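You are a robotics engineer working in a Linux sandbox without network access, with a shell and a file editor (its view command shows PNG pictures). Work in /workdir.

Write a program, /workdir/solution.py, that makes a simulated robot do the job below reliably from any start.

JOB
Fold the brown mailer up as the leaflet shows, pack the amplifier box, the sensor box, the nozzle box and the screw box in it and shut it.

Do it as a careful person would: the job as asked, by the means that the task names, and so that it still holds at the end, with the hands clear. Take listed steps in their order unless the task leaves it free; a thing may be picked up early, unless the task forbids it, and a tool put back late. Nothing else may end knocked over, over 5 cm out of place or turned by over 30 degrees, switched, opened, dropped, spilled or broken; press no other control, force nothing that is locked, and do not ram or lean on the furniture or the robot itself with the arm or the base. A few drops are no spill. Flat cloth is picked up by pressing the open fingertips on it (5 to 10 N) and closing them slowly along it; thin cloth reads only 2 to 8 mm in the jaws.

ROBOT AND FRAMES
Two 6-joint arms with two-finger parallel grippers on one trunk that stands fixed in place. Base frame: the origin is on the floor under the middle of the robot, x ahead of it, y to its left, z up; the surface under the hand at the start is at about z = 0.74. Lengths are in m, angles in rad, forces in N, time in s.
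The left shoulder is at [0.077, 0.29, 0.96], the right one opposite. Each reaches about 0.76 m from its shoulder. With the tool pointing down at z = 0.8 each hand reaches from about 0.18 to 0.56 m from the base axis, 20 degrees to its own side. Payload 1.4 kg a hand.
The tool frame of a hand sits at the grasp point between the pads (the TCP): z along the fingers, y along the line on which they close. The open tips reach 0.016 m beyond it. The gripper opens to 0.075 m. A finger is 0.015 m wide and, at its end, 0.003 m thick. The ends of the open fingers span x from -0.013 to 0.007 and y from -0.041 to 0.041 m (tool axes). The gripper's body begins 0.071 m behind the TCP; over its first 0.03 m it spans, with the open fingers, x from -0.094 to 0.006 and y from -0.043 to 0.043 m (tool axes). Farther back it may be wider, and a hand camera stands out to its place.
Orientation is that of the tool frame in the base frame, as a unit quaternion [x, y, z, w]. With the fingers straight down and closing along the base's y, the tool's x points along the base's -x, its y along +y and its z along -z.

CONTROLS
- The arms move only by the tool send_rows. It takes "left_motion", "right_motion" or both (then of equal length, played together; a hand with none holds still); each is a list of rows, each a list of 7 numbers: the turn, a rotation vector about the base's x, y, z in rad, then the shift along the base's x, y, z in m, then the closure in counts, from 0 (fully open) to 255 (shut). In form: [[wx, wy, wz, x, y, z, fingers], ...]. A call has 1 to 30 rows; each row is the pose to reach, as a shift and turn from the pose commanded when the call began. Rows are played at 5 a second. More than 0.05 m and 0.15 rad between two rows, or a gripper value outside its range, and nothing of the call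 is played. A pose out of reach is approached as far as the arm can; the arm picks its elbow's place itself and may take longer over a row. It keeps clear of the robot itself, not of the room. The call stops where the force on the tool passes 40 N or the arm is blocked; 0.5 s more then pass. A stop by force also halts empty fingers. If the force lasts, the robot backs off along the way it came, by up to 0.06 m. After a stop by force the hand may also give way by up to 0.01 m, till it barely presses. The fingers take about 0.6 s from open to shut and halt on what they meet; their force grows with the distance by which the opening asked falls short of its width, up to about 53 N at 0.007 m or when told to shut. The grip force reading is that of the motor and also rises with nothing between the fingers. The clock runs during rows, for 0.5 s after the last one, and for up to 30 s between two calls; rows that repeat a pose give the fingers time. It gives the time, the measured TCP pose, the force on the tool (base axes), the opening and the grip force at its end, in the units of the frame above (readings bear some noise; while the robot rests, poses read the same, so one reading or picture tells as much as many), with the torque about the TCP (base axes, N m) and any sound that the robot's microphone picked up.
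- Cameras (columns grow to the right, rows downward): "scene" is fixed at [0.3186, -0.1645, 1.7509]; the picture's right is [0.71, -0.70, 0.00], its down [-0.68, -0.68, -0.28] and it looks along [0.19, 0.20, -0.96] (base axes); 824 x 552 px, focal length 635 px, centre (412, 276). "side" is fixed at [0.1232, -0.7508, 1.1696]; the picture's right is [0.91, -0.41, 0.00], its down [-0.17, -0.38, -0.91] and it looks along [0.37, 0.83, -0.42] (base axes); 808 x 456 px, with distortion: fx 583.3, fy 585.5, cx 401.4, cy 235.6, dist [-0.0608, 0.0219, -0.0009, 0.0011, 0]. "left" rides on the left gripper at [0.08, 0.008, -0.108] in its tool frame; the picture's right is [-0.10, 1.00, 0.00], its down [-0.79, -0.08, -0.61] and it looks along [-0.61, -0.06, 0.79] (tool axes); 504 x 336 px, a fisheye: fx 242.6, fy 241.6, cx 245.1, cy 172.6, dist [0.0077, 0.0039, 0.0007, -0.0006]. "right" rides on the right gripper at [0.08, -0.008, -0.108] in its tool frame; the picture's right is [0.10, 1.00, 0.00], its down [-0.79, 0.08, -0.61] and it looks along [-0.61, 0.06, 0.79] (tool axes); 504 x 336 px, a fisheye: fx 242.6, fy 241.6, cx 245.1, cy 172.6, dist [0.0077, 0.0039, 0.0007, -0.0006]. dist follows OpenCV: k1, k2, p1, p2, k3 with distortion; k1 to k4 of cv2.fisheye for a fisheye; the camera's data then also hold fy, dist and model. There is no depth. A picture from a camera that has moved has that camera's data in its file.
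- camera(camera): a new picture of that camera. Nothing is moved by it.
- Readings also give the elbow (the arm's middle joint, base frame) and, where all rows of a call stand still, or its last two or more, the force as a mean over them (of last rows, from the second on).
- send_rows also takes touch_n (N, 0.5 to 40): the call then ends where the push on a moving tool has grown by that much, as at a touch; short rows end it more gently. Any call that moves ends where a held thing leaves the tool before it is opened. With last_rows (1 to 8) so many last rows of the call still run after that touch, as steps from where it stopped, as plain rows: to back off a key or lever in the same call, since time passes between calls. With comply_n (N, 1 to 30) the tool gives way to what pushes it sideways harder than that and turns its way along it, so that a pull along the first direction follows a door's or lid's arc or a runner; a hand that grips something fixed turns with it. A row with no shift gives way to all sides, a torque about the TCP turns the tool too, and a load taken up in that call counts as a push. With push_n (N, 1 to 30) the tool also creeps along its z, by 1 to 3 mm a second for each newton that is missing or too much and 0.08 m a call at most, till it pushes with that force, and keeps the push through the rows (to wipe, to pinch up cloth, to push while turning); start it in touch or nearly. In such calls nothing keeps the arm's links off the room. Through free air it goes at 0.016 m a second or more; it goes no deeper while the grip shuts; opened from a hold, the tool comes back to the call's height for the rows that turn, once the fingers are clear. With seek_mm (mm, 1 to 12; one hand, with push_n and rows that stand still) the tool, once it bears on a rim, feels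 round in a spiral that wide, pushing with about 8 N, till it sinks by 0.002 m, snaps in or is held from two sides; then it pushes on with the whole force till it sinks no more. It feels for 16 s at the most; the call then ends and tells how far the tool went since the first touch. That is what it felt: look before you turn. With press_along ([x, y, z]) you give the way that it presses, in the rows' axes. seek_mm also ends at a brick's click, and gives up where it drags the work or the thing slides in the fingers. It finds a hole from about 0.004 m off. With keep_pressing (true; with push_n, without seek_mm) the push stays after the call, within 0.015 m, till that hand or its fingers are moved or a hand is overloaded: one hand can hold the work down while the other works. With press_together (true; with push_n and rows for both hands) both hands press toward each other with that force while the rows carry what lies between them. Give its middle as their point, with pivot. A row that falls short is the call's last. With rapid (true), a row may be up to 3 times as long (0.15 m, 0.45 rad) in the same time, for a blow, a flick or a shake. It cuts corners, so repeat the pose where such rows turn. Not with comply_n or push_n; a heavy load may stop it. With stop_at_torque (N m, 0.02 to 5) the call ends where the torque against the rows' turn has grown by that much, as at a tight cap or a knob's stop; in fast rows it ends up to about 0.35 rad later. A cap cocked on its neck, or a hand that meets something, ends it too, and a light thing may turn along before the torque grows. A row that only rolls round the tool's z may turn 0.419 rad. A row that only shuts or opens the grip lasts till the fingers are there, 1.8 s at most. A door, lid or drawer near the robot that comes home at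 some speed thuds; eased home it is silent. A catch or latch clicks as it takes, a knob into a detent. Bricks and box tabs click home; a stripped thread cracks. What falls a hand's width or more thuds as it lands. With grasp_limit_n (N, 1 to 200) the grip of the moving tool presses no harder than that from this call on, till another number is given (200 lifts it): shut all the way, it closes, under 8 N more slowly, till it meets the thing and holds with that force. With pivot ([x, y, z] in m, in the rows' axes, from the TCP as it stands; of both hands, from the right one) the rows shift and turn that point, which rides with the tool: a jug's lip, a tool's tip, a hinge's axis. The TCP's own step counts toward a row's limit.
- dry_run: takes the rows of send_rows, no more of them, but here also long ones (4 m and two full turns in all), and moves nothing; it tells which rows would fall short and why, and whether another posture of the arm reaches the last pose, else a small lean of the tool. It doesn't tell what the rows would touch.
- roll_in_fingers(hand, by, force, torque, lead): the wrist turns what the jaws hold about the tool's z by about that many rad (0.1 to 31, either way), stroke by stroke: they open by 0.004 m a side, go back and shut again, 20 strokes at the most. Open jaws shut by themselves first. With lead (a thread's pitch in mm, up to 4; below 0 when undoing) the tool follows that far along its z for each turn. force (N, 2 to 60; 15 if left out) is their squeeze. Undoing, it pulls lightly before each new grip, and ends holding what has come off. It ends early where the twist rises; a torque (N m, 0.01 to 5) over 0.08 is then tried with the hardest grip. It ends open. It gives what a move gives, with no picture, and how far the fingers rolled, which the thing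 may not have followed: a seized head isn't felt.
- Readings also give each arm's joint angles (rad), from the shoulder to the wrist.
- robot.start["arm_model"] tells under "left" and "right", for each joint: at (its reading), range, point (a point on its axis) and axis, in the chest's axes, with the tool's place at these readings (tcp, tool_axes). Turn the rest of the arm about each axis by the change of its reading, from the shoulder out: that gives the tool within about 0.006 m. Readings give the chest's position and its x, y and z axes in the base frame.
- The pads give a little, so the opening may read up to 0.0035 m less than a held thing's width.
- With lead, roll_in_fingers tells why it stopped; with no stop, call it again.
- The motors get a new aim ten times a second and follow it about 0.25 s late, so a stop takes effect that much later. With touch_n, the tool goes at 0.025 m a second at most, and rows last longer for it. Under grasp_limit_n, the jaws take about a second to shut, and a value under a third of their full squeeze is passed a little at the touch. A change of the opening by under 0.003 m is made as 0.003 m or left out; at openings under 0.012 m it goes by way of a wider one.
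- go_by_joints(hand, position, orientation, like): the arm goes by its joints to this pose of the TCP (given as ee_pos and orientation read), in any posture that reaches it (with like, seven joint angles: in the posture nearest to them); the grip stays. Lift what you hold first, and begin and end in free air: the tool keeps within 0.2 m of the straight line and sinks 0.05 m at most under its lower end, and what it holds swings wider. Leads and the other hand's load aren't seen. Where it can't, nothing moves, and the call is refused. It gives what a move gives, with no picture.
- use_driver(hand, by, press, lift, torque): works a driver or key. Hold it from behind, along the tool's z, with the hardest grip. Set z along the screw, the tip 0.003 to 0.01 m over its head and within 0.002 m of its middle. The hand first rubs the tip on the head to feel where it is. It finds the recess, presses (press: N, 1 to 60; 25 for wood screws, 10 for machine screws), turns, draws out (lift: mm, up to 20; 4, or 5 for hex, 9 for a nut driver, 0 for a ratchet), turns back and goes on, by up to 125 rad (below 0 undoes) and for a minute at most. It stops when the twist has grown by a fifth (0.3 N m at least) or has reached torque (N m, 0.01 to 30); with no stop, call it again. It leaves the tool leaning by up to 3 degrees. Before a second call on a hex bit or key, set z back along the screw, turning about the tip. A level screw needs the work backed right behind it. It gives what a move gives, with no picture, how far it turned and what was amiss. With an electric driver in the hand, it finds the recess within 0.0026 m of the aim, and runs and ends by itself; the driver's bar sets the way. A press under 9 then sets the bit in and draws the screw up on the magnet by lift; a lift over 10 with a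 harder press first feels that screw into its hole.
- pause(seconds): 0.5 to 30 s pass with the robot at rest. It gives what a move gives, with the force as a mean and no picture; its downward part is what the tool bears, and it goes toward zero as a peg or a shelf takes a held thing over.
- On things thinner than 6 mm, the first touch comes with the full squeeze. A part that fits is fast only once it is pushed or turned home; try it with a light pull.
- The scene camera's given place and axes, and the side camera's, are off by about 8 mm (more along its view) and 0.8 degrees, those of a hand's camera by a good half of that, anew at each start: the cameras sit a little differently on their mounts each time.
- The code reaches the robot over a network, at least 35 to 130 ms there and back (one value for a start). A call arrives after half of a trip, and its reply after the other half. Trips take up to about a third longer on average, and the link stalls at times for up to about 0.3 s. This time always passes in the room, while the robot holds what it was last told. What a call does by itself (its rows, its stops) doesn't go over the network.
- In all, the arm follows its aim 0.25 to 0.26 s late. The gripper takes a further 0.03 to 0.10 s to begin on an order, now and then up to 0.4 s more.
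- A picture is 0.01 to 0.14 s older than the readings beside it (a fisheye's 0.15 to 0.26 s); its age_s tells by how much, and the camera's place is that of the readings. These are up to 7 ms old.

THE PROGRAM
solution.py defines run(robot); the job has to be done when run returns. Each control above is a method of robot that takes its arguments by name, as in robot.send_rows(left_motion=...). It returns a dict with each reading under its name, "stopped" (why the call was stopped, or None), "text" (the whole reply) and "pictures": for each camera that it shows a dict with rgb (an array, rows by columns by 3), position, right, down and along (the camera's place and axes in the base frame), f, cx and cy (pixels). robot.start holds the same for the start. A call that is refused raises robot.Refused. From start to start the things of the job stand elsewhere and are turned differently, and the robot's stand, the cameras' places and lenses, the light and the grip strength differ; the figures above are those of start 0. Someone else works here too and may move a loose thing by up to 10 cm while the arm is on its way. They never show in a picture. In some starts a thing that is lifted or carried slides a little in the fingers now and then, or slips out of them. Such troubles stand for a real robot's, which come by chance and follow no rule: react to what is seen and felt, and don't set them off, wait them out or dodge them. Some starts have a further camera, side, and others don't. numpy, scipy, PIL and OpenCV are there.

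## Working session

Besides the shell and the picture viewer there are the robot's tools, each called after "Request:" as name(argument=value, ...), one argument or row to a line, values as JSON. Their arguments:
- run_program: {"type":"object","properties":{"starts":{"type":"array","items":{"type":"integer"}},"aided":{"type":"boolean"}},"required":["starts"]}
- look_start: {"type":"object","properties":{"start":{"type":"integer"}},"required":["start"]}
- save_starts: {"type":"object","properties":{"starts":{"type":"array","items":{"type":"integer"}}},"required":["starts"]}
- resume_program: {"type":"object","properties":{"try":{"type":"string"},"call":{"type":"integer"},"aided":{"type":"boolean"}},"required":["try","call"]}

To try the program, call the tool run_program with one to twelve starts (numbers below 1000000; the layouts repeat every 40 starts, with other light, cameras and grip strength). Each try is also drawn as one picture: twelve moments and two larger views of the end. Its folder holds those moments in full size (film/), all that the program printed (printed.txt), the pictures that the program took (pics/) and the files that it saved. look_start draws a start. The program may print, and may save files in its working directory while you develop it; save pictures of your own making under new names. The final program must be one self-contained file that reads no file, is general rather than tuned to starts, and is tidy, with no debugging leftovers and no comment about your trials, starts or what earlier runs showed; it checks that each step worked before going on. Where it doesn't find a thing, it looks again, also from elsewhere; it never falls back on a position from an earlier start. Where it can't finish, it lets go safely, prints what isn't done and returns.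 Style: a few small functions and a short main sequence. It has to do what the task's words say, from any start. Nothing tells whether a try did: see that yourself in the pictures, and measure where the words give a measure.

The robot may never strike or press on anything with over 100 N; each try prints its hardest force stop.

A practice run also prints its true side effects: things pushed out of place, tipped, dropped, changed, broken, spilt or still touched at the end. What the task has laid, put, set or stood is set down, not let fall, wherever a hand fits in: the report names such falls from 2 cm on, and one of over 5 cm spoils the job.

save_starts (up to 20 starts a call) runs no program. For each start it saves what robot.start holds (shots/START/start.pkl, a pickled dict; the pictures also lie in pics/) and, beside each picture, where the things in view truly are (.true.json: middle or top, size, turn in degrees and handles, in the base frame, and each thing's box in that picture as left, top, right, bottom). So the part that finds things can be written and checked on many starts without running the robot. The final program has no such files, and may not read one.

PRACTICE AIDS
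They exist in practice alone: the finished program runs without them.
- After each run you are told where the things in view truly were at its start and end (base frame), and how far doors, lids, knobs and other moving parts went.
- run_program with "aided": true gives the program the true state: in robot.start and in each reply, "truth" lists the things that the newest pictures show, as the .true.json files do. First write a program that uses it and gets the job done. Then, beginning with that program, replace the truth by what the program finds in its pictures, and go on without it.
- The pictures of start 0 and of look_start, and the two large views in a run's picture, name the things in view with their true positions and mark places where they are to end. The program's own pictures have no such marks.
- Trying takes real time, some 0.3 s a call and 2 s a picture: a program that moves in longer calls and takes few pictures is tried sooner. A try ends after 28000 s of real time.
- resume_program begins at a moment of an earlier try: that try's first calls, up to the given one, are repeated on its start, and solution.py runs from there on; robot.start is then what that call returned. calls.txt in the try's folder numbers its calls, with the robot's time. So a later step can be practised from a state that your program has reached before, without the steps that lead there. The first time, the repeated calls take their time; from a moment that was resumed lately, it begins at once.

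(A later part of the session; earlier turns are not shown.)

```bash
cd /workdir; cat src/i_pack.py; cat src/f_look.py
```

```text
# ---------------------------------------------------------------- the small boxes

# For each box: how it is turned in the hand, the hand's lean, and its way in as u, v and height in mm.
# On its way the sensor box pushes the amplifier box aside.
SLOTS = {"amplifier": (0, 28, [(0, 34, 18), (2, 34, 0)]),
         "sensor": (90, 36, [(10, -23, 18), (10, -23, 3), (12, -12, 3), (12, -1, 3), (27, -2, 2), (27, -2, 0)]),
         "nozzle": (0, 28, [(2, -51, 18), (2, -47, 0)]),
         "screw": (90, 19, [(-14, 0, 24), (-19, 0, 0)])}
GRIP_HEIGHT = 3


def by_joints(arm, T, start=None):
    """Waypoints for a long way through free air, on which no joint winds up against its stop."""
    first, last = arm.solve(arm.goal if start is None else start)[0], arm.solve(T, arm.home)[0]
    ends = [arm.forward(q) for q in (first, last)]
    shares = np.linspace(0, 1, 2 + int(np.abs(last - first).max() / 0.3))[1:-1]
    return [pose(arm.forward(first + t * (last - first))[:3, :3], between(*ends, t)[:3, 3]) for t in shares] + [T]


def reaches(arm, T, margin):
    near = np.linalg.norm(apply(T, [-0.044, 0, -0.18]) - arm.points[1]) < 0.57 - 0.15 * margin
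    return near and all(reach_margin(arm, above(T, height)) > margin for height in (0, 80))


def hold(turned_by, lean):
    """A hand's pose in a box's frame."""
    return at(turned(np.eye(4), turned_by), 0, 0, GRIP_HEIGHT, 0, lean, 0)


def span(name, turned_by):
    return MM * SIZES[name][turned_by % 180 == 0]


def packing_holds(name):
    turned_by, lean, _ = SLOTS[name]
    return [(turned_by + flip, lean) for flip in (0, 180)]


def any_holds(name):
    turns = [SLOTS[name][0] + by for by in (0, 180, 90, 270) if span(name, SLOTS[name][0] + by) < 0.06]
    return [(turned_by, lean) for lean in (28, 10, 45, 56) for turned_by in turns]


def grips(hands, box, holds, skews=(0,), margins=(0.15,)):
    """The arms that reach a box with one of these holds, the nearer one first. A box that is
    taken askew turns straight between the fingers."""
    arms = sorted(hands.both, key=lambda arm: -arm.side * box[1, 3])
    for skew, margin, arm, held in product(skews, margins, arms, holds):
        if reaches(arm, turned(box, skew) @ hold(*held), margin):
            yield arm, held, turned(box, skew) @ hold(*held)


def holds(arm, width):
    return arm.opening == SHUT and abs(arm.width - width) < 0.005


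def take_box(hands, eye, arm, name, box, grip, width):
    """Pick a box up, if it is still there when the hand arrives."""
    hands.travel({arm: [(arm.goal, min(OPEN, width + 0.03))] + by_joints(arm, above(grip, 80)) + [above(grip, 45)]})
    score, seen = find_box(eye.view(arm), name, box[:2, 3] - 0.02, box[:2, 3] + 0.02)
    print('   hand sees', name, '%.2f' % score, (seen[:2, 3] - box[:2, 3]) / MM)
    check(score > 0.45 and gap(seen, box)[0] < 0.014, "the box has been moved")
    grip = shifted(grip, 0.35 * (seen - box)[:3, 3])
    hands.move({arm: [above(grip, 30), above(grip, 20), above(grip, 10), above(grip, 4), grip]})
    hands.move({arm: [SHUT, grip, grip, grip]}, grasp_limit_n=22)
    check(holds(arm, width), "the fingers have missed the box")
    hands.move({arm: [above(grip, 80)]}, carrying=True)


def put_box(hands, arm, width, way, via):
    """Carry a box to the beginning of a way down, follow that and let go."""
    for T in (*via, above(way[0], 62)):
        hands.travel({arm: by_joints(arm, T)}, carrying=True)
        check(holds(arm, width), "the box has slipped out")
    hands.move({arm: [above(way[0], 25)]}, speed=0.1, carrying=True)
    hands.move({arm: [*way, 1.5 * DOWN]}, speed=0.045, carrying=True)
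    arm.opening = arm.width - 0.002
    hands.move({arm: [width + 0.005, (way[-1], SLACK), above(way[-1], 14), above(way[-1], 85)]}, grasp_limit_n=200)


def straight_down(T):
    return [above(T, 18), T]


def move_box(hands, eye, arm, name, box, grip, width, way, via=()):
    """Take a box and put it down elsewhere. If the way is barred, it goes back to where it was."""
    try:
        take_box(hands, eye, arm, name, box, grip, width)
        put_box(hands, arm, width, way, via)
    finally:
        if holds(arm, width):
            put_box(hands, arm, width, straight_down(grip), [at_least(arm.goal, 0.09), *via])
    for T in via:
        hands.travel({arm: [T]})


def outline(place, corners):
    return apply(place, np.c_[corners, np.zeros(len(corners))])[:, :2]


def rectangle(place, first, last, half):
    return outline(place, MM * np.array([(first, half), (last, half), (last, -half), (first, -half)]))


def busy_zones(blank, sideways, upright):
    """The parts of the table over which the mailer or the hands pass while it is folded."""
    zones = [outline(pose(between(blank, sideways, t)[:3, :3], between(blank, sideways, min(1, t + ahead))[:3, 3]), OUTLINE)
             for t in np.linspace(0, 1, 10) for ahead in (0, 0.3)]
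    zones += [rectangle(between(sideways, upright, t), -90, 90, 220) for t in np.linspace(0, 1, 5)]
    zones += [rectangle(sideways, -200, 340, 55), rectangle(shifted(sideways, [0.055, 0, 0]), -255, 0, 75)]
    return zones + [rectangle(upright, -70, 70, 320), rectangle(upright, 0, 300, 150)]


def room(zones, point):
    return -max(within(zone, point) for zone in zones)


def radius(name):
    return MM * np.hypot(*SIZES[name]) / 2


def parking_places(eye, zones, name, boxes):
    """Spots on the table that are clear of the zones and of the other boxes, the best first."""
    low, high = eye.table
    middle = flat(high[0], (low[1] + high[1]) / 2, 0)
    zones = zones + [rectangle(middle, -20, 300, 200)]
    spots = []
    for spot in product(np.arange(low[0] + 0.06, high[0] + 0.1, 0.02), np.arange(low[1] + 0.055, high[1] - 0.05, 0.02)):
        free = min([room(zones, np.array(spot))] + [np.linalg.norm(box[:2, 3] - spot) - radius(other) - 0.01
                                                   for other, box in boxes.items() if other != name]) - radius(name)
        if free > -0.02:
            spots.append((0.05 * np.linalg.norm(boxes[name][:2, 3] - spot) - min(free, 0.02), spot))
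    return [spot for _, spot in sorted(spots)]


def set_aside(hands, eye, name, box, spots):
    """Move a box to the first of these spots that the hand reaches and from where it can be packed."""
    options = list(islice(grips(hands, box, any_holds(name), (0, 15, -15, 30, -30), (0.12, 0.05)), 4))
    for spot, (arm, held, grip), yaw in product(spots, options, (0, 40, -40)):
        goal = flat(*spot, np.radians(yaw - held[0]))
        if (arm.side * spot[1] > -0.15 and reaches(arm, goal @ hold(*held), 0.12)
                and any(grips(hands, goal, packing_holds(name), margins=(0.2,)))):
            print('park', name, arm.name, np.array(spot) / MM)
            return attempt(hands, move_box, eye, arm, name, box, grip, span(name, held[0]), straight_down(goal @ hold(*held)))
    raise Failed(f"there is no place for the {name} box")


def in_the_way(hands, zones, boxes):
    return [name for name, box in boxes.items() if room(zones, box[:2, 3]) < radius(name)
            or not any(grips(hands, box, packing_holds(name)))]


def stow(hands, eye, mailer, name, box):
    """Put a box in its place in the mailer, or first to where the hand can take it as it has to."""
    for arm, held, grip in grips(hands, box, packing_holds(name), (0, 15, -15), (0.15, 0.06)):
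        way = [at(mailer.place, u, v, CARD / MM + GRIP_HEIGHT + height, 0, held[1], 0) for u, v, height in SLOTS[name][2]]
        via = pose(way[0][:3, :3], apply(mailer.place, [-0.015, 0.23 * arm.side, 0.1]))
        return attempt(hands, move_box, eye, arm, name, box, grip, span(name, held[0]), way, [via])
    boxes = eye.boxes(list(SLOTS)[list(SLOTS).index(name):]) | {name: box}
    set_aside(hands, eye, name, box, parking_places(eye, [rectangle(mailer.place, -100, 300, 170)], name, boxes))
    return False


# ---------------------------------------------------------------- finding things

SIZES = {"amplifier": (84, 36), "sensor": (56, 38), "nozzle": (72, 28), "screw": (46, 34)}
COLOURS = {"amplifier": (175, 172, 168), "nozzle": (190, 155, 55), "screw": (50, 110, 65), "sensor": (45, 80, 145)}
GREY, BROWN, LABEL, PRINT = (118, 122, 128), (115, 88, 60), (190, 188, 184), (150, 148, 145)
BOX_HEIGHT = 0.018
TABLE_SIZE = np.array([0.445, 0.85])
SQUARE = np.array([(1, 1), (1, -1), (-1, -1), (-1, 1)]) / 2


def box_picture(name, ground, yaw, foot, cell):
    """How a box looks in a plan of its top, in which its foot appears shifted."""
    size = MM * np.array(SIZES[name])
    half = int((np.linalg.norm(size) / 2 + 0.004) / cell)
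    picture = np.full((4 * (2 * half + 1),) * 2 + (3,), ground, np.uint8)
    top, label, text = (SQUARE * size * share @ turn([0, 0, yaw])[:2, :2].T for share in (1, 0.84, (0.7, 0.58)))
    for corners, colour in ((np.r_[top, top + foot], 0.65 * np.array(COLOURS[name])), (top, COLOURS[name]),
                            (label, LABEL), (text, PRINT)):
        hull = cv2.convexHull(np.int32(16 * (4 * (corners[:, ::-1] / cell + half) + 1.5)))
        cv2.fillConvexPoly(picture, hull, tuple(map(float, colour)), shift=4)
    return cv2.resize(picture, None, fx=0.25, fy=0.25, interpolation=cv2.INTER_AREA).astype(np.float32)


def tints(rgb):
    """Brightness and two colour differences, on a scale on which the light only adds a constant."""
    return np.log(cv2.GaussianBlur(rgb, (0, 0), 0.7) + 8) @ np.float32([[0.3, 0.7, -0.6], [0.3, 0, 1.2], [0.3, -0.7, -0.6]])


def match_box(view, name, ground, low, high, cell, yaws):
    """The pose in a rectangle of the table at which the picture looks most like a box, and how much so."""
    xs, ys = (np.arange(a - 0.05, b + 0.05, cell) for a, b in zip(low, high))
    plan, shown = (view.plan(image, xs, ys, TABLE + BOX_HEIGHT) for image in (view.rgb, np.ones_like(view.grey)))
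    plan = tints(np.float32(np.where(shown[..., None] > 0.99, plan, np.median(plan[shown >= shown.max()], 0))))
    sight = view.T[:3, 3] - np.r_[np.add(low, high) / 2, TABLE]
    best = -1, None
    for yaw in yaws:
        picture = box_picture(name, ground, yaw, BOX_HEIGHT * sight[:2] / sight[2], cell)
        near = cv2.dilate(np.uint8((picture != ground).any(2)), np.ones((2 * round(0.004 / cell) + 1,) * 2))
        scores = cv2.matchTemplate(plan, tints(picture), cv2.TM_CCOEFF_NORMED, mask=near if ground == BROWN else None)
        _, score, _, (j, i) = cv2.minMaxLoc(np.nan_to_num(scores, posinf=0))
        if score > best[0]:
            best = score, flat(xs[i + len(picture) // 2], ys[j + len(picture) // 2], yaw)
    return best


def find_box(view, name, low, high, ground=GREY):
    """A box's pose and how well it is seen."""
    _, box = match_box(view, name, ground, low, high, 0.003, np.radians(np.arange(0, 180, 10)))
    return match_box(view, name, ground, box[:2, 3] - 0.005, box[:2, 3] + 0.005, MM,
                     yaw_of(box) + np.radians(np.arange(-12, 13, 1.5)))


def rises(grey):
    """How much a plan's brightness rises at each of its rows."""
    rise = np.clip(np.log(grey[4:] + 4) - np.log(grey[:-4] + 4), -0.5, 0.5)
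    return np.pad((rise * (grey[4:] * grey[:-4] > 0)).mean(1), 2)


def find_table(grey, view, blank):
    """The table's part before the leaflet, as its near right and its far left corner."""
    cell, (x, y) = 0.002, blank[:2, 3]
    deep, wide = np.int32(np.round(TABLE_SIZE / cell))
    xs = x + np.arange(-0.3, TABLE_SIZE[0], cell)
    edge, foot = (rises(view.plan(grey, xs, y + np.arange(-half, half, cell))) for half in (0.38, 0.15))
    near = xs[np.argmax(edge[:-deep] + 0.3 * foot[deep:])]
    ys = y + np.arange(-0.6, 0.6, cell)
    sides = rises(view.plan(grey, near + np.arange(0.03, 0.55, cell), ys).T)
    right = ys[np.argmax(sides[:-wide] - sides[wide:])]
    return np.array([near, right]), np.array([near, right]) + TABLE_SIZE


def work_places(table, blank):
    """Where the mailer is folded: first with its lid to one side, then with it away from the robot."""
    (near, right), (_, left) = table
    side = np.sign(blank[1, 0])
    y = np.clip([-0.06 * side, 0], right + 0.25, left - 0.25)
    return flat(np.clip(near + 0.19, 0.39, 0.44), y[0], side * np.pi / 2), flat(max(0.39, near + 0.1), y[1], 0)


def cover(view, solids, zoom=1):
    """The pixels that these convex solids hide."""
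    mask = np.zeros(np.multiply(view.grey.shape, zoom), np.uint8)
    pixels = np.int32(16 * np.clip(zoom * view.project(np.concatenate(solids)) - 0.5, -5000, 5000))
    for corners in np.split(pixels, np.cumsum([len(solid) for solid in solids])[:-1]):
        cv2.fillConvexPoly(mask, cv2.convexHull(corners), 1, shift=4)
    return mask


def filled(card):
    """Count what is enclosed by card as card."""
    outlines, _ = cv2.findContours(np.uint8(card > 0), cv2.RETR_EXTERNAL, cv2.CHAIN_APPROX_SIMPLE)
    inside = cv2.drawContours(np.zeros(card.shape, np.uint8), outlines, -1, 1, cv2.FILLED)
    return np.where(cv2.erode(inside, np.ones((5, 5))), 1, card)


def fit_mailer(view, card, expected, first):
    """Shift, turn and bend the expected mailer till it covers the card in the picture and nothing else.
    Returns how well it does so, and the mailer."""
    ears = [name for name in PANELS if "ear" in name[0]]
    names = ["back", "lid"] + ears
    names += [name for name in PANELS if name not in names and name != "floor"]
    if expected.angles["inner", 1] == expected.angles["inner", -1] == 90:
        names = ["back", "lid", "flap", ("wing", 1), ("wing", -1)]
    cost = np.array([1, 1, 2] + [0.3 if name in ears else {"lid": 1.5, "back": 10}.get(name, 4) for name in names])
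    moves = list(np.eye(len(cost)))
    moves.insert(5, moves[3] - moves[4])
    card = cv2.resize(card, None, fx=2, fy=2)

    def shape(x):
        return Mailer(expected.place @ pose(turn([0, 0, x[2] / 150]), [x[0] * MM, x[1] * MM, 0]),
                      expected.angles | {name: expected.angles[name] + by for name, by in zip(names, x[3:])})

    def score(x):
        solids = shape(x).solids()
        if min(solid[:, 2].min() for solid in solids) < TABLE - 0.0015:
            return -np.inf
        mask = cover(view, solids, 2)
        return cv2.mean(card, mask)[0] * cv2.countNonZero(mask) / 4 - cost @ np.abs(x)

    x = np.zeros(len(cost))
    best = score(x)
    for count, steps in (first, (10, (12, 6, 3, 1.5)), (None, (6, 3, 1.5, 0.7))):
        for step in steps:
            before = -np.inf
            while best > before + 3:
                before = best
                for move, by in product(moves[:count], (step, -step)):
                    while (new := score(x + by * move)) > best:
                        x, best = x + by * move, new
    return best, shape(x)


def search_mailer(view, card, place, shapes):
    """The best fit among these shapes and the share of the card that it explains. The search widens as
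    long as that share is small. The first shape is the likeliest."""
    far, area, fits = (64, 32, 16, 8, 4, 2), max(1.0, card[card > 0].sum()), []
    searches = [(0, (6, (4, 2)), 0.95), (0, (3, far), 0.95), (0, (2, far[:4]), 0.88)]
    for yaw, first, enough in searches + [(yaw, (3, far), 0.88) for yaw in (40, -40, 80, -80)]:
        for angles in shapes:
            score, mailer = fit_mailer(view, card, Mailer(turned(place, yaw), angles), first)
            fits.append((score / area + 0.005 * (angles is shapes[0]), mailer))
        share, mailer = max(fits, key=lambda fit: fit[0])
        if share > enough:
            break
    return share, mailer


def card_between(view, table, card):
    """For each pixel 1 where it is as brown as card and -1 where it is as grey as the table."""
    return np.float32(np.clip(4 * (view.brown - (table + card) / 2) / (card - table), -1, 1))


class Eye:
    """The calibrated scene camera, and what it has learnt of the room from its first picture."""

    def __init__(self, hands, view, blank):
        self.hands, self.T = hands, view.T
        self.table = low, high = find_table(view.grey * self.free(view), view, blank)
        self.places = work_places(self.table, blank)
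        corners = (low + high + [0.2, 0]) / 2 + SQUARE * (high - low + [0.17, -0.03])
        top = cover(view, [np.c_[corners, np.full(4, TABLE)]]) > 0
        card = cover(view, Mailer(blank).solids())
        self.brown = np.median(view.brown[top & (card == 0)]), np.median(view.brown[card > 0])
        self.dark = np.where(top, -1.0, 0.5) * np.median(view.grey[card > 0])
        drawings = np.uint8(self.card(view) > -0.3) > cv2.dilate(card, np.ones((7, 7)))
        self.plain = 1 - cv2.dilate(np.uint8(drawings), np.ones((3, 3)))

    def free(self, view):
        return 1 - cover(view, [solid for arm in self.hands.both for solid in arm.solids()])

    def card(self, view):
        return np.float32(np.clip((view.grey - self.dark) / 15, -1, card_between(view, *self.brown)))

    def view(self, arm=None):
        if arm:
            self.hands.pause()
            return View(self.hands.picture(arm.name), arm.true_pose() @ arm.lens)
        return View(self.hands.picture("scene"), self.T)

    def side_look(self, arm, place):
        """A slanting view from a hand's camera, and where it shows card against the table."""
        T = pose(attitude(-90 * arm.side, 27, -90 * arm.side), place[:3, 3] + [0, 0.17 * arm.side, 0.185])
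        self.hands.travel({arm: [(T, OPEN)]})
        view = self.view(arm)
        park(self.hands, arm)
        low, high = self.table
        top = cover(view, [np.array(list(product(*np.linspace(low + 0.01, high - 0.01, 12).T, [TABLE])))]) > 0
        top &= view.grey > 0.35 * np.median(view.grey[top])
        table = np.median(view.brown[top])
        return view, top * card_between(view, table, max(table + 0.08, np.percentile(view.brown[top], 97)))

    def mailer(self, place, *shapes, from_side=False):
        """The mailer as it lies now, sought from this place. The hands' cameras look for it if the
        scene camera fails, or if the lid's height matters and cannot be told from above."""
        for arm in (None, *self.hands.both):
            if arm:
                view, card = self.side_look(arm, place)
            else:
                view = self.view()
                card = self.card(view) * self.plain * self.free(view)
            share, mailer = search_mailer(view, filled(card), place, shapes)
            dbg_look(self, view, card, place, shapes, share, mailer, arm)
            if share > 0.78 and (arm or not from_side or mailer.angles["lid"] < -5):
                return mailer
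        raise Failed("the mailer does not look as it should")

    def boxes(self, names):
        """Where these boxes are on the table. The hands' cameras look for what the scene camera misses."""
        found, (low, high) = {}, self.table
        for x, arm in [(None, None), *product((0.29, 0.45), self.hands.both)]:
            if arm:
                self.hands.travel({arm: [pose(attitude(0, 5, 0), [x, 0.25 * arm.side, 1.0])]})
            view = self.view(arm)
            if arm:
                park(self.hands, arm)
            matches = {name: find_box(view, name, low, high + [0.1, 0]) for name in SIZES.keys() - found.keys()}
            for name, (score, box) in sorted(matches.items(), key=lambda match: -match[1][0]):
                print('   box', name, '%.2f' % score, box[:2, 3] / MM)
                if score > 0.6 and all(gap(box, other)[0] > 0.025 for other in found.values()):
                    found[name] = box
            if found.keys() >= set(names):
                break
        return {name: found[name] for name in names if name in found}

    def packed(self, mailer, name):
        middle, reach = mailer.place[:2, 3], np.array([0.035, 0.065])
        score, box = find_box(self.view(), name, middle - reach, middle + reach, BROWN)
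        print('   packed', name, '%.2f' % score, apply(inverse(mailer.place), box[:3, 3]) / MM)
        return score > 0.62
```

```bash
cd /workdir; cp -r src src_ctx16; cat t30.py; cat ed.py; cat lg.py; cat seat.py
```

```text
from lib import *
import json,pickle
def pic(f):
    d=json.load(open(f+'.json')); d['rgb']=cv2.imread(f+'.png')[...,::-1].copy(); return d
d=pickle.load(open('runs/101_start15/ck_0.pkl','rb')); e=d['extra']['eye']
v=View(pic('runs/101_start15/pics/102_scene'),e['T']); low,high=e['table']
say(e['table'])
for n in SIZES:
    s,b=find_box(v,n,low,high+[.1,0]); say(n,round(s,2),b[:2,3]/MM,np.degrees(yaw_of(b)),d['T'][n+' box']['centre'],d['T'][n+' box']['yaw'])
def sub(p,a,b,n=1):
    p='/workdir/src/'+p+'.py'; s=open(p).read(); assert a in s,(p,a); open(p,'w').write(s.replace(a,b) if n==0 else s.replace(a,b,n))
def cut(p,a,b,new):
    p='/workdir/src/'+p+'.py'; s=open(p).read(); i=s.index(a); j=s.index(b,i) if b else len(s); open(p,'w').write(s[:i]+new+s[j:])
# usage: lg.py RUN start from_stage [to_stage]: condensed log
import sys,re
run,st,a=sys.argv[1:4]; b=sys.argv[4] if len(sys.argv)>4 else a; k=-1
for l in open(f'/workdir/runs/{run}_start{st}/log.txt'):
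    if l.startswith('===='): k=int(l.split()[1])
    if int(a)<=k<=int(b) and not l.startswith(('checkpoint',)):
        l=re.sub(r' (?:[LR](?:fe|be|o)|F|B)=(?:8[89]|9[012])(?:/(?:8[89]|9[012]))?\??(?= |$)','',l.rstrip())
        if k>=6 : l=re.sub(r' [LR][ti]=\S+','',l)
        if k>6: l=re.sub(r' (amp|sen|noz|scr)\(\S+','',l)
        print(re.sub(r' +',' ',l)[:210])
import re,sys,glob
for f in sorted(glob.glob(f'runs/{sys.argv[1]}_start*/log.txt'),key=lambda f:int(re.search(r'start(\d+)',f)[1])):
    L=open(f).read().split('\n'); out=''; side=None
    a=[i for i,l in enumerate(L) if l.startswith('==== 5')]; b=[i for i,l in enumerate(L) if l.startswith('==== 6')] or [len(L)]
    if not a: continue
    for i in range(a[0],b[0]):
        l=L[i]; m=re.match(r'\[\d+\] (tucked|pinched|pressed|seated)',l)
        if 'click' in l and 'TXT' in l: out+=' *'*l.count('click')
        if 'STOP' in l: out+=' STOP'+('L' if 'left hand' in l else 'R')
        if l.startswith('TROUBLE'): out+=' !'
        if not m: continue
        A={k:v for k,v in re.findall(r'(\w+)=(-?\d+\??)',l)}
        if m[1]=='tucked':
            t=[x for x in L[i+1:i+3] if 'tip' in x and abs(float(re.search(r'goal \[ *\S+ +(\S+)',x)[1]))>60]
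            side='L' if t and 'left' in t[0] else 'R'
        g=lambda k:A.get(k,'-')
        s=f"{g(side+'t')}/{g(side+'i')}"
        if m[1]=='tucked': out+=f"\n   {side} T {s} F{g('F')} B{g('B')}"
        elif m[1]=='pinched': out+=f" | P {s} F{g('F')} B{g('B')}"
        else:
            t=[x for x in L[i+1:i+3] if ('left' if side=='L' else 'right')+' tip' in x]
            out+=f" | {s} F{g('F')} B{g('B')}"+(" o%s v%.0f z%s f%.0f w%s g%.0f"%(g(side+'o'),abs(float(re.search(r'tip \[ *\S+ +(\S+)',t[0])[1])),re.search(r'tip \[.*?([-\d.]+) *\]',t[0])[1],float(re.search(r'F \[.*?([-\d.]+) *\]',t[0])[1]),re.search(r'w ([\d.]+)',t[0])[1],float(re.search(r'g ([\d.]+)',t[0])[1])) if t else '')
    print(re.search(r'start(\d+)',f)[1],out)
```

```bash
cd /workdir; for d in runs/101_start*; do s=${d##*start}; echo "== $s"; python3 lg.py 101 $s 8 | grep -E "keep|pulled|\] V|\] in|\] shut|TROUBLE" | cut -c1-130 | awk '/\] V/{print; v=1; next} /\] in/{v=0} v&&/keep/{next} {print}' | head -16; done
```

```text
== 1
[423] pulled: Rw=91 lid=19 Lw=92 flap=91 | ([0.41, -0.007, 0.741], 0.0, 0)
 keep [-4 0 0] [-1. -5.6 -3.4]
 keep [-4.2 0. -0.6] [ -2. -7.1 -10.2]
 keep [-4.5 0. -2.5] [-0.4 -7.9 -2.9]
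 keep [-4.6 0. -3. ] [ 1.8 -4. 14.9]
 keep [-4.3 0. -0.3] [ 2.7 -1.9 11.1]
 keep [-3.8 0. 1.7] [ 2.2 -1.4 7.5]
 keep [-3.4 0. 3. ] [ 1.7 -2.1 3.2]
[431] V: Rw=91 lid=14 Lw=92 flap=138 | ([0.41, -0.007, 0.741], 0.0, 0)
[439] in: Rw=91 lid=68 Lw=92 flap=136 | ([0.41, -0.007, 0.741], 0.0, 0)
[441] shut: Rw=91 lid=92 Lw=92 flap=88 | ([0.4, -0.005, 0.741], 3.0, 0)
== 10
[424] pulled: Rw=90 lid=16 Lw=91 flap=55 | ([0.407, -0.013, 0.741], -1.0, 0)
 keep [-4 0 0] [-15.3 -7.2 21.1]
 keep [-6.8 0. 3.8] [-15. -7.8 18.4]
 keep [-9.5 0. 7.1] [-14.2 -8.6 15.2]
 keep [-11. 0. 9.9] [-13.2 -9. 10.8]
 keep [-11. 0. 10.] [-23.5 -9.9 15.1]
TROUBLE <function shut_lid at 0x7fb8278a6fc0> Failed('the card does not give way')
TROUBLE <function shut_lid at 0x7fb8278a6fc0> Failed('the card is not between the fingers')
[468] pulled: Rw=90 lid=17 Lw=91 flap=47 | ([0.384, -0.045, 0.741], 27.0, 0)
 keep [-4 0 0] [-12.8 -6.7 18.6]
 keep [-6.3 0. 3.3] [ 3.4 -3.4 1.4]
 keep [-5.7 0. 3.6] [-7.5 -3.3 4.2]
 keep [-7.1 0. 4.4] [-7.2 -3.6 4.1]
 keep [-8.4 0. 5.1] [ 5.2 -7.7 5.1]
 keep [-7.4 0. 6. ] [ 5. -7.8 4.7]
 keep [-6.5 0. 6.9] [ 4.5 -7.8 3.5]
== 11
[440] pulled: Lw=91 lid=16 flap=56 Rw=91 | ([0.408, 0.013, 0.741], -6.0, 0)
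 keep [-4 0 0] [-10.3 -7. 16.3]
 keep [-5.8 0. 2.9] [-10.1 -7.3 13.6]
 keep [-7.7 0. 5.4] [-10. -7.5 11.9]
 keep [-9.5 0. 7.5] [-8.6 -8.1 8.8]
TROUBLE <function shut_lid at 0x7fa57a95afc0> Stopped('stopped in row 1 (left hand): the force on the tool passed its limit at 40 
[467] pulled: Lw=91 lid=16 flap=55 Rw=91 | ([0.409, 0.012, 0.741], -5.0, 0)
 keep [-4 0 0] [-15.1 -6.5 22.1]
 keep [-6.7 0. 4. ] [-14.8 -7.1 18.2]
 keep [-9.4 0. 7.3] [-14.2 -7.2 15.4]
 keep [-11. 0. 10.] [-12.7 -7.6 9.7]
 keep [-11. 0. 10.] [-22.6 -8.8 11.7]
 keep [-11. 0. 10.] [-30.3 -8.7 11.6]
[474] V: F=87 Lw=91 lid=30 flap=38 Rw=91 | ([0.409, 0.012, 0.741], -5.0, 0)
[484] in: Lw=91 lid=87 flap=31 Rw=91 | ([0.386, -0.001, 0.741], 11.0, 0)
TROUBLE <function shut_lid at 0x7fa57a95afc0> Failed('lid and flap are not between the fingers')
== 13
[506] pulled: Lw=91 lid=20 flap=95 Rw=91 | ([0.473, -0.011, 0.741], 4.0, 0)
 keep [-4 0 0] [ 4.7 -7.3 -5.3]
 keep [-3.1 0. -1. ] [ 4.3 -7.8 -4.5]
 keep [-2.4 0. -1.8] [ 1.8 -6. 0.1]
 keep [-2. 0. -1.8] [-5.9 -5.2 4.4]
 keep [-3.1 0. -1. ] [-1.8 -6.2 -1. ]
 keep [-3.4 0. -1.1] [-5. -5.4 2.1]
[513] V: Lw=91 lid=22 flap=127 Rw=91 | ([0.473, -0.011, 0.741], 4.0, 0)
[521] in: Lw=91 lid=66 flap=129 Rw=91 | ([0.481, -0.013, 0.741], 4.0, 0)
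[523] shut: Lw=91 lid=92 flap=88 Rw=91 | ([0.467, -0.011, 0.741], 7.0, 0)
== 14
[432] pulled: Lw=91 lid=20 Rw=90 flap=90 | ([0.405, -0.002, 0.741], -3.0, 0)
 keep [-4 0 0] [ 2.1 -6.6 -5.3]
 keep [-3.6 0. -1. ] [ 1.9 -6.3 -5. ]
 keep [-3.3 0. -1.8] [-3.7 -7.1 -2.4]
 keep [-4. 0. -2.3] [-0.1 -4.1 9.8]
 keep [-4. 0. -0.5] [ 1.2 -3. 8.1]
 keep [-3.7 0. 0.9] [ 2.2 -2.8 5.2]
 keep [-3.3 0. 1.9] [ 3. -3.3 3. ]
[440] V: Lw=91 lid=17 Rw=90 flap=138 | ([0.405, -0.002, 0.741], -3.0, 0)
[448] in: Lw=91 lid=70 Rw=90 flap=137 | ([0.404, -0.002, 0.741], -3.0, 0)
[450] shut: Lw=90 lid=91 Rw=90 flap=89 | ([0.396, 0.001, 0.741], 0.0, 0)
== 15
== 16
[495] pulled: Lw=90 lid=19 Rw=89 flap=91 | ([0.405, 0.005, 0.741], -4.0, 0)
 keep [-4 0 0] [ 0.8 -6.1 -3.4]
 keep [-3.9 0. -0.6] [ 0.5 -7.3 -8.6]
 keep [-3.8 0. -2.2] [ 1. -7.4 -0.8]
 keep [-3.6 0. -2.3] [ 2.1 -2.3 13.1]
 keep [-3.2 0. 0. ] [ 2.2 -1.4 11.2]
 keep [-2.8 0. 2.1] [ 1.5 -0.9 6.7]
 keep [-2.5 0. 3.3] [ 1.9 -1.3 -0.8]
[503] V: Lw=90 lid=17 Rw=89 flap=140 | ([0.405, 0.005, 0.741], -4.0, 0)
[511] in: Lw=90 lid=59 Rw=89 flap=142 | ([0.403, 0.005, 0.741], -3.0, 0)
[513] shut: Lw=90 lid=91 Rw=89 flap=91 | ([0.396, 0.006, 0.741], -1.0, 0)
== 2
[458] pulled: Rw=91 lid=18 Lw=90 flap=88 | ([0.42, -0.01, 0.741], 1.0, 0)
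 keep [-4 0 0] [ 0.5 -6. -5.9]
 keep [-3.9 0. -1.1] [ 2.6 -6.3 -5.3]
 keep [-3.4 0. -2. ] [ 3. -7.7 -3.7]
 keep [-2.9 0. -2.7] [-3.1 -6.7 9. ]
 keep [-3.4 0. -1.1] [-2.8 -5. 5.6]
 keep [-3.9 0. -0.1] [-0.9 -4.9 -0.1]
 keep [-4.1 0. -0.1] [-0.4 -5. 0.5]
[466] V: Rw=91 lid=20 Lw=90 flap=135 | ([0.42, -0.01, 0.741], 1.0, 0)
[476] in: Rw=91 lid=65 Lw=90 flap=138 | ([0.421, -0.011, 0.741], 1.0, 0)
[478] shut: Rw=91 lid=92 Lw=90 flap=88 | ([0.411, -0.01, 0.741], 4.0, 0)
== 3
[433] pulled: Rw=91 lid=14 Lw=90 flap=58 | ([0.406, 0.002, 0.741], 3.0, 0)
 keep [-4 0 0] [-3.1 -6.1 3.3]
 keep [-4.6 0. 0.6] [ 0.9 -8.3 -14.8]
 keep [-4.4 0. -2.1] [ 1.7 -9.3 -8.3]
 keep [-4.1 0. -3. ] [ 0.3 -2.7 14.9]
 keep [-4. 0. -0.3] [ 0.7 -0.6 11.9]
 keep [-3.9 0. 1.8] [ 1.1 -0.4 4.4]
[440] V: Rw=91 lid=16 Lw=90 flap=137 | ([0.407, 0.002, 0.741], 3.0, 0)
[448] in: Rw=91 lid=62 Lw=90 flap=139 | ([0.406, 0.002, 0.741], 3.0, 0)
[450] shut: Rw=91 lid=91 Lw=90 flap=89 | ([0.399, 0.003, 0.741], 5.0, 0)
== 4
[400] pulled: Rw=93 Lw=91 lid=19 flap=89 | ([0.419, -0.003, 0.741], 1.0, 0)
 keep [-4 0 0] [-0.8 -6.1 -2.8]
 keep [-4.1 0. -0.5] [ -2. -7.1 -12. ]
 keep [-4.5 0. -2.7] [-2.7 -7.5 -3.7]
 keep [-5. 0. -3.] [-0.1 -4. 15.5]
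 keep [-5. 0. -0.2] [ 2.5 -2.2 10.9]
 keep [-4.6 0. 1.8] [ 2.8 -1.7 7.7]
 keep [-4.1 0. 3.1] [ 2. -1.9 1.6]
[408] V: Rw=93 Lw=91 lid=16 flap=139 | ([0.419, -0.003, 0.741], 1.0, 0)
[416] in: Rw=92 Lw=91 lid=68 flap=137 | ([0.418, -0.003, 0.741], 1.0, 0)
[418] shut: Rw=92 Lw=91 lid=92 flap=88 | ([0.41, -0.001, 0.741], 4.0, 0)
== 5
[395] pulled: Rw=92 Lw=90 lid=20 flap=93 | ([0.426, -0.01, 0.741], 2.0, 0)
 keep [-4 0 0] [ 3.9 -5.6 -7.4]
 keep [-3.3 0. -1.3] [ 4.1 -5.7 -6.7]
 keep [-2.6 0. -2.5] [ 0.9 -5.6 0.7]
 keep [-2.4 0. -2.4] [-3.2 -5. 6.8]
 keep [-3. 0. -1.2] [-3.5 -3.8 4.6]
 keep [-3.6 0. -0.3] [-2.8 -3.8 2.7]
 keep [-4.1 0. 0.1] [-2.5 -3.7 0.1]
[403] V: Rw=92 Lw=90 lid=21 flap=133 | ([0.426, -0.01, 0.741], 2.0, 0)
[412] in: Rw=92 Lw=90 lid=66 flap=138 | ([0.428, -0.01, 0.741], 2.0, 0)
[414] shut: Rw=92 Lw=90 lid=92 flap=88 | ([0.418, -0.009, 0.741], 5.0, 0)
== 8
[478] pulled: Lw=90 lid=19 flap=89 Rw=91 | ([0.395, 0.006, 0.741], -4.0, 0)
 keep [-4 0 0] [ 1.8 -6.1 -4.8]
 keep [-3.7 0. -0.9] [-2.4 -7.1 -7.8]
 keep [-4.1 0. -2.3] [-2.1 -7.5 0.4]
 keep [-4.5 0. -2.2] [ 0.4 -3.5 12.1]
 keep [-4.4 0. -0. ] [ 1.6 -3. 8. ]
 keep [-4.1 0. 1.4] [ 2. -2.6 5.2]
 keep [-3.8 0. 2.4] [ 1.6 -2.3 3.8]
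[486] V: Lw=90 lid=15 flap=136 Rw=91 | ([0.396, 0.006, 0.741], -4.0, 0)
[494] in: Lw=90 lid=66 flap=138 Rw=90 | ([0.395, 0.006, 0.741], -4.0, 0)
[496] shut: Lw=90 lid=92 flap=88 Rw=90 | ([0.388, 0.008, 0.741], -1.0, 0)
```

```bash
cd /workdir; python3 seat.py 102 | cut -c1-330; cat src/dev.py
```

```text
2 
   R T 75/18 F92 B92
   R T 97/64 F86 B91 | P 69/111 F86 B91 STOPR | 69/109 F86 B91 | 69/110 F86 B91 o90 v93 z14.8 f20 w12.2 g4 | 69/110 F86 B91 o90 v94 z10.1 f28 w11.2 g4 | 70/109 F86 B91 o90 v95 z5.7 f34 w13.6 g1 | 69/109 F86 B91 o90 v96 z5. f36 w10.5 g9 | 70/108 F86 B91 o90 v95 z6.2 f28 w13.9 g2 !
   R T 39/81 F92 B91 | P 58/122 F92 B91 | 70/111 F92 B91 o90 v92 z15.2 f17 w11.2 g6 | 71/102 F91 B91 o90 v93 z10.8 f27 w14.6 g27 | 69/109 F91 B91 o90 v96 z7.1 f30 w11.2 g10 | 70/107 F91 B91 o90 v97 z6.5 f37 w13.3 g1 STOPR | 70/110 F91 B91 | 69/108 F91 B90 o90 v94 z9.1 f27 w13.3 g5 !
   R T 20/100 F90 B90
   R T 22/98 F87 B90 | P 60/120 F92 B90 | 69/108 F91 B90 o90 v91 z14.3 f20 w11.6 g23 | 69/109 F91 B90 o90 v95 z7.6 f27 w11.9 g1 | 69/109 F91 B88 o90 v96 z5.6 f31 w11.2 g6 | 70/109 F91 B86 o90 v96 z4.9 f38 w13.6 g1 STOPR | 68/112 F91 B86 | 69/110 F90 B86 o90 v93 z7. f34 w13.9 g3 !
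   R T 59/116 F90 B92 | P 61/119 F90 B92 | 70/109 F90 B92 o90 v93 z14.6 f20 w10.5 g7 | 70/107 F90 B91 o90 v95 z8.6 f26 w11.6 g0 | 70/109 F90 B92 o90 v97 z5.9 f32 w10.9 g2 | 75/95 F90 B91 o90 v93 z4.7 f37 w16.3 g33 STOPR | 70/110 F90 B91 | 69/108 F90 B91 o90 v93 z7.1 f35 w12.6 g3 !
3 
   R T 88/77 F91 B91 | P 69/111 F91 B91 | 69/110 F91 B91 o90 v91 z14.1 f19 w11.2 g8 | 70/109 F91 B91 o90 v92 z9.3 f27 w11.5 g1 | 69/110 F91 B91 o90 v93 z4.3 f30 w10.8 g4 | 70/108 F91 B91 o90 v92 z2.7 f37 w12.6 g1 STOPR | 70/109 F91 B91 | 69/110 F91 B91 o90 v90 z6.1 f33 w13.0 g2 !
   R T 20/100 F91 B91
   R T 13/107 F90 B91 STOPR
   R T 19/103 F83 B86 | P 57/123 F85 B88 | 70/109 F85 B88 o90 v91 z14.5 f16 w14.0 g0 | 70/109 F85 B88 o90 v94 z10.9 f25 w11.9 g1 * * | 90/90 F87 B88 o90 v95 z3. f28 w10.1 g0 | 90/89 F88 B88 o89 v94 z9. f23 w12.6 g0
   L T 98/62 F88? B88 | P 70/110 F88? B87 STOPL | 70/109 F88? B87 | 69/110 F88? B87 o90 v89 z13.6 f20 w12.2 g4 | 69/109 F88? B88 o90 v88 z10. f26 w10.8 g3 STOPL * * | 92/87 F89 B89 | 92/87 F89 B89 o90 v90 z2.8 f28 w13.0 g0
10 
   R T 93/70 F91 B91 | P 69/111 F91 B91 | 69/108 F91 B91 o90 v86 z14.4 f19 w11.2 g15 | 70/109 F91 B91 o90 v87 z10.5 f24 w11.5 g1 | 69/109 F91 B91 o90 v88 z4.2 f30 w11.2 g6 STOPR | 70/108 F91 B91 STOPR | 71/110 F91 B91 * * | 90/89 F91 B91 o90 v84 z9.4 f24 w13.3 g0
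   L T 98/62 F91 B91? | P 74/106 F88 B91? STOPL * * | 94/86 F88? B89 | 94/86 F89 B89? o90 v92 z10.8 f20 w12.6 g0
11 
   R T 78/15 F92 B91
   R T 98/62 F91 B89 | P 70/111 F91 B88 | 69/110 F91 B88 o90 v88 z13.6 f18 w11.2 g7 * * | 90/90 F91 B88 o90 v90 z7. f24 w11.7 g0 | 90/90 F91 B88 o90 v90 z7.4 f22 w11.4 g0
   L T 98/62 F91 B88? | P 71/109 F91 B88? * * | 94/86 F91? B89 o90 v92 z13.2 f18 w10.4 g6 | 94/86 F91? B89 o90 v94 z9.7 f25 w13.5 g0
13  STOPR !
   R T 97/63 F91 B90 | P 70/110 F91 B90 | 69/110 F91 B90 o90 v90 z14.7 f18 w10.3 g6 | 70/108 F91 B90 o90 v93 z9.4 f27 w11.9 g2 STOPR * * | 92/89 F91 B90 | 92/89 F91 B90 o90 v94 z2.8 f28 w13.4 g2
   L T 98/62 F91 B90 | P 70/110 F91 B90 * * | 92/88 F91 B90 o90 v91 z11.1 f17 w11.4 g6 | 92/88 F91 B90 o90 v92 z7. f24 w14.3 g0
15 
   R T 76/90 F91 B91 | P 69/112 F91 B91 | 69/108 F91 B91 o90 v89 z16. f22 w11.2 g9 * * | 91/89 F91 B91 o90 v93 z7.9 f26 w11.7 g0 | 91/89 F91 B91 o90 v91 z9.5 f26 w11.7 g1 STOPR !
   L T 99/30 F91 B91
   L T 97/57 F85 B91?
   L T 92/62 F84 B91? !
   L T 69/44 F91 B88
   L T 63/49 F87 B88?
   L T 59/53 F85 B88 !
   L T 79/34 F91 B88
   L T 77/36 F87 B88?
   L T 74/38 F84 B88 !
16 
   R T 93/70 F91 B91 | P 68/112 F91 B91 | 69/107 F91 B91 o90 v88 z15.8 f21 w11.9 g15 * * | 91/89 F91 B91 o90 v91 z8.1 f27 w11.5 g1 | 91/89 F91 B91 o90 v90 z10.8 f26 w11.5 g0
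   L T 98/62 F91 B91? | P 69/111 F91 B91? STOPL | 70/105 F91 B91? | 70/104 F91 B91? o90 v87 z13. f16 w13.6 g17 | 69/109 F91 B91? o90 v88 z9.2 f26 w10.9 g4 | 70/108 F91 B91? o90 v90 z1.1 f30 w12.6 g0 STOPL | 68/112 F91 B91 | 69/106 F91 B91? o90 v86 z4.3 f27 w12.6 g5 !
   L T 32/88 F91 B91
   L T 31/89 F89 B91
   L T 32/87 F86? B87 | P 62/118 F88 B90 * * | 86/94 F89 B90 o90 v89 z11.2 f14 w9.8 g4 | 86/94 F89 B90 o90 v89 z7.2 f18 w12.6 g0
17 
   R T 75/93 F91 B91 | P 69/111 F91 B91 | 70/108 F91 B91 o90 v87 z13.6 f18 w10.9 g9 | 70/107 F91 B91 o90 v87 z8.6 f25 w11.7 g1 | 70/104 F91 B91 o90 v86 z2.2 f28 w13.3 g26 | 70/108 F91 B91 o90 v85 z-0.2 f34 w13.3 g0 STOPR | 68/112 F91 B91 | 69/106 F91 B91 o90 v86 z3.2 f34 w13.9 g9 !
   R T 27/93 F91 B91
   R T 26/95 F91 B88
   R T 25/95 F87 B85 | P 62/117 F86 B89 * * | 85/96 F88 B89 o90 v88 z12.7 f14 w10.0 g4 | 86/95 F88 B89 o90 v88 z8.3 f19 w12.9 g0
   L T 98/63 F88? B89? | P 69/111 F88? B89? STOPL | 70/98 F88 B89? | 70/109 F88 B89 o90 v93 z16.4 f17 w11.7 g2 * * | 91/89 F89 B89 o90 v95 z11.2 f25 w10.5 g2 | 92/89 F89 B89 o90 v96 z7.3 f26 w13.8 g0
18 
   R T 79/14 F92 B90
   R T 98/59 F86 B90 | P 70/110 F86 B90 STOPR | 70/99 F86 B90 | 69/110 F86 B90 o90 v91 z14. f19 w12.0 g1 * * | 90/90 F88 B90 o90 v92 z8.5 f23 w10.3 g1 | 91/90 F88 B90 o90 v92 z7.2 f26 w13.5 g0
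   L T 98/62 F88? B90? | P 72/108 F88? B90? * * | 92/89 F88? B90? o90 v90 z13.7 f18 w11.8 g8 | 92/89 F88? B90? o90 v91 z10.3 f24 w11.7 g7
19 
   R T 84/79 F91 B90 | P 69/111 F91 B90 | 69/108 F91 B90 o90 v89 z12.6 f18 w10.6 g8 * * | 89/91 F91 B90 o90 v91 z6.3 f22 w11.6 g0 | 91/90 F91 B90 o90 v90 z6.7 f21 w11.6 g0
   L T 98/62 F91 B90? | P 70/110 F91 B90? * * | 93/87 F91 B90? o90 v91 z13.1 f17 w11.6 g6 | 93/87 F91 B90? o90 v94 z9.9 f25 w11.6 g4
20 
   R T 98/63 F91 B91 | P 69/111 F91 B91 STOPR | 70/106 F91 B91 | 69/109 F91 B91 o90 v90 z14.9 f16 w11.8 g1 STOPR | 67/113 F91 B91 | 71/101 F91 B91 o90 v88 z13.5 f22 w14.4 g17 | 69/110 F91 B91 o90 v93 z6.9 f27 w10.4 g8 | 70/109 F91 B91 o90 v91 z8.9 f26 w13.6 g1 !
   R T 28/92 F91 B91
   R T 24/96 F92 B88
   R T 27/92 F85 B87 | P 67/113 F91 B91 STOPR | 66/102 F91 B91 | 69/110 F91 B91 o90 v92 z15.1 f14 w12.5 g5 | 69/110 F91 B91 o90 v92 z12.5 f22 w11.1 g5 * * | 91/89 F91 B91 o90 v94 z3.2 f28 w12.5 g0 | 91/89 F91 B91 o90 v93 z8. f23 w12.5 g0
   L T 98/62 F91 B91 | P 69/111 F91 B91 | 69/110 F91 B91 o90 v90 z15.3 f20 w11.1 g7 * * | 91/89 F91 B91 o90 v91 z9.4 f24 w11.8 g0 | 91/89 F91 B91 o90 v90 z10.3 f22 w11.8 g0
21 
   R T 98/63 F91 B91 | P 69/111 F91 B91 * * | 92/89 F91 B91 o90 v90 z14.9 f18 w9.6 g2 | 91/88 F91 B91 o90 v92 z10.9 f25 w12.8 g0
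   L T 98/63 F91 B91 | P 70/110 F91 B91 STOPL | 69/109 F91 B91 | 69/110 F91 B91 o90 v92 z16.8 f20 w11.9 g2 * * | 92/88 F91 B91 o90 v94 z12.8 f24 w10.7 g1 | 92/88 F91 B91 o90 v96 z8.6 f26 w13.6 g1
# ---- dev only
import pickle, base64, zlib
np.set_printoptions(precision=1, suppress=True, linewidth=200)
class Spy:
    def __init__(s, robot, n=0):
        s.r, s.n, s.start, s.Refused, s.T, s.log, s.last = robot, n, robot.start, robot.Refused, {}, [], robot.start
        s.time = 0; s.note(robot.start); s.cams=set(robot.start.get('pictures') or ['side'])|{'scene','left','right'}
    def note(s, r):
        for t in r.get('truth', []): s.T[t['name'].replace('brown mailer ', '')] = dict(t, n=s.n)
    def __getattr__(s, k):
        def f(**a):
            s.n += 1
            r = getattr(s.r, k)(**a); s.note(r)
            if 'left_force' in r: s.last = r
            s.time = r.get('time_s', s.time)
            if r.get('stopped'): print('  STOP', s.n, k, r['stopped'][:75])
            odd = [l for l in r['text'].split('\n') if k != 'camera' and not l.startswith(('left_', 'right_', 'chest', 'time_s', 'left joints', 'right joints', 'stops so far', 'stopped in'))]
            if odd: print('  TXT', s.n, odd)
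            return r
        return f
SHORT = {'front wall':'F','back wall':'B','lid':'lid','tuck flap':'flap'}
for _s in ('left','right'):
    for _a,_b in (('front ear','fe'),('back ear','be'),('outer wall','o'),('wall top','t'),('inner wall','i'),('lid wing','w')): SHORT[_s+' '+_a]=_s[0].upper()+_b
def true_mailer(spy):
    b = spy.T['brown mailer']; return flat(*b['centre'][:2], np.radians(b['yaw'] + 90))
def report(H, label='', M=None, arms=()):
    spy = H.robot; b = spy.T.get('brown mailer')
    s = ' '.join(f"{SHORT[k]}={t['now']:.0f}" + ('' if t['n'] == spy.n else '?') for k, t in spy.T.items() if k in SHORT and abs(t['now']) > .6)
    print(f'[{spy.n}] {label}:', s, '|', b and (b['centre'], b['yaw'] + 90, b['tilt']))
    for a in arms:
        print('     ', a.name, 'tip', apply(inverse(M), a.true_pose()[:3, 3]) / MM, 'goal', apply(inverse(M), a.goal[:3, 3]) / MM, 'F', a.force @ M[:3, :3], 'w %.1f' % (a.width / MM), 'g %.1f' % spy.last[a.name+'_finger_force'], 'rot %.1f' % np.degrees(gap(a.goal, a.true_pose())[1]))
def snap(H, *names):
    k = H.robot.n
    for n in names:
        p = H.picture(n); cv2.imwrite(f's{k:03d}_{n}.jpg', p['rgb'][..., ::-1], [cv2.IMWRITE_JPEG_QUALITY, 95])
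LOG=[]; LOOKS_LOG=[]; say=print
def print(*a):
    LOG.append(' '.join(map(str,a)))
def flush():
    open('log.txt','w').write('\n'.join(LOG)+'\n'); pickle.dump(LOOKS_LOG,open('looks.pkl','wb'))
def save(H, name, **extra):
    if 'eye' in extra: extra['eye']={k:v for k,v in extra['eye'].__dict__.items() if k!='hands'}
    if 'm' in extra: extra['m']=(extra['m'].place,extra['m'].angles)
    d = dict(n=H.robot.n, arms=[a.__dict__ for a in H.both], extra=extra, T=H.robot.T)
    pickle.dump(d, open(f'ck_{name}.pkl', 'wb')); print('checkpoint', name, H.robot.n)
def load(robot):
    d = min((pickle.loads(zlib.decompress(base64.b64decode(c))) for c in CKPT), key=lambda d: sum(
        np.linalg.norm((a['reading']@inverse(TO_TIP))[:3,3]-robot.start[a['name']+'_ee_pos']) for a in d['arms']))
    H = Hands.__new__(Hands); H.robot = Spy(robot, d['n']); H.clicks = 0; H.robot.T = d['T']
    H.both = tuple(Arm.__new__(Arm) for _ in range(2)); H.left, H.right = H.both
    for a, x in zip(H.both, d['arms']): a.push = SLACK; a.lapsed = False; a.lost = True; a.bearing = FINGERTIPS; a.__dict__.update(x); a.limits[ELBOW,0]=LEAST_BEND; a.base=a.base if a.base.ndim==2 else pose(p=a.base)
    X=d['extra']
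    if 'eye' in X: e=Eye.__new__(Eye); e.__dict__.update(X['eye']); e.hands=H; X['eye']=e; X['m']=Mailer(*X['m'])
    return H, X
def trace(H, M, cuts, cams=(), minlen=4):
    """Split the next long moves at these waypoint numbers and report."""
    def move(paths, **k):
        n = max(map(len, paths.values()))
        if n < minlen: return Hands.move(H, paths, **k)
        cs = [0] + [c for c in cuts if c < n] + [n]
        for a, b in zip(cs, cs[1:]):
            r = Hands.move(H, {arm: p[a:b] or [arm.goal] for arm, p in paths.items()}, **k)
            if cams: snap(H, *cams)
            report(H, 'wp%d' % b, M, list(paths))
            if r: return r
    H.move = move
def untrace(H): H.__dict__.pop('move', None)
KEYS = {'F':'front','B':'back','lid':'lid','flap':'flap'}
for _s,_g in (('L',1),('R',-1)):
    for _a,_b in (('fe','front ear'),('be','back ear'),('o','outer'),('t','top'),('i','inner'),('w','wing')): KEYS[_s+_a]=(_b,_g)
def truth(H, *cams):
    snap(H, *(cams or ('scene','side'))); spy=H.robot
    return Mailer(true_mailer(spy), {KEYS[SHORT[k]]: t['now'] for k, t in spy.T.items() if k in SHORT})
def dbg(H,label,cams=('side',)):
    if 'brown mailer' not in H.robot.T: return print(label,[(a.name,(a.true_pose()[:3,3]-a.goal[:3,3])/MM,round(a.width/MM,1),round(H.robot.last[a.name+'_finger_force'])) for a in H.both if a.push.any()])
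    snap(H,*[c if c in H.robot.cams else 'scene' for c in cams]); report(H,label,true_mailer(H.robot),[a for a in H.both if np.linalg.norm(a.push)>0])
def res(H,a,label):
    print('   ',H.robot.n,a.name,label,'miss',(a.true_pose()[:3,3]-a.goal[:3,3])/MM,'dq',np.round(np.degrees(a.goal_joints-a.offset-a.joints),2).tolist(),'lead',np.round(np.degrees(a.lead),1).tolist(),'w %.1f g %.1f'%(a.width/MM,H.robot.last[a.name+'_finger_force']))
NAMES={v:k for k,v in KEYS.items()}
def dbg_look(eye,view,card,place,shapes,share,m,arm):
    H=eye.hands; spy=H.robot
    LOOKS_LOG.append(dict(n=spy.n,place=place,shapes=shapes,joints=[a.joints for a in H.both],got=(m.place,m.angles),T=dict(spy.T),t=spy.time,cam=view.T,arm=arm and arm.name))
    if arm or share<0.9:
        im=view.rgb[...,::-1].copy(); c,_=cv2.findContours(cover(view,m.solids()),cv2.RETR_LIST,cv2.CHAIN_APPROX_NONE); cv2.drawContours(im,c,-1,(0,255,0),1)
        cv2.imwrite(f'l{spy.n:03d}.jpg',np.hstack([im,np.dstack([np.uint8(127+127*card)]*3)]))
    out=f'[{spy.n}] SEE{"-"+arm.name if arm else ""} q{share:.2f} {m.place[:2,3]/MM} {np.degrees(yaw_of(m.place)):.1f}'
    if 'brown mailer' in spy.T:
        t=true_mailer(spy); out+=f' err {(m.place[:2,3]-t[:2,3])/MM} {np.degrees(wrap(yaw_of(m.place)-yaw_of(t))):.1f}'
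    ta={KEYS[SHORT[k]]: t for k, t in spy.T.items() if k in SHORT}
    for k,a in m.angles.items():
        t=ta.get(k)
        if k!='floor' and (abs(a)>8 or (t and abs(t['now'])>8)): out+=f" {NAMES[k]}={a:.0f}"+(f"/{t['now']:.0f}"+'?'*(t['n']<spy.n-4*bool(arm)) if t else '')
    print(out+box_report(H))

def dbg_shots(H,seen,shots,blank,fit):
    spy=H.robot; t=true_mailer(spy) if 'brown mailer' in spy.T else None
    pickle.dump(dict(seen={a.name:v for a,v in seen.items()},arms=[a.__dict__ for a in H.both],blank=blank,fit=fit,true=t),open('cal.pkl','wb'))
    for a in H.both:
        e=np.array([(fit@c@inverse(a.lens))[:3,3]-a.forward(q+a.offset)[:3,3] for q,c in seen[a]])/MM
        print('cal',a.name,len(seen[a]),'/',len(shots[a]),'rms',np.sqrt((e**2).mean(0)),'max %.1f'%np.abs(e).max(),np.degrees(a.offset))
def box_report(H):
    spy=H.robot; out=''
    if 'brown mailer' not in spy.T: return out
    M=true_mailer(spy)
    for k,t in spy.T.items():
        if k.endswith(' box'):
            p=apply(inverse(M),t['centre'])/MM
            if abs(p[0])<70 and abs(p[1])<100: out+=f" {k[:3]}({p[0]:.0f},{p[1]:.0f},{p[2]:.0f},{np.degrees(wrap(np.radians(t['yaw'])-yaw_of(M),np.pi)):.0f},t{t['tilt']})"
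    return out
```

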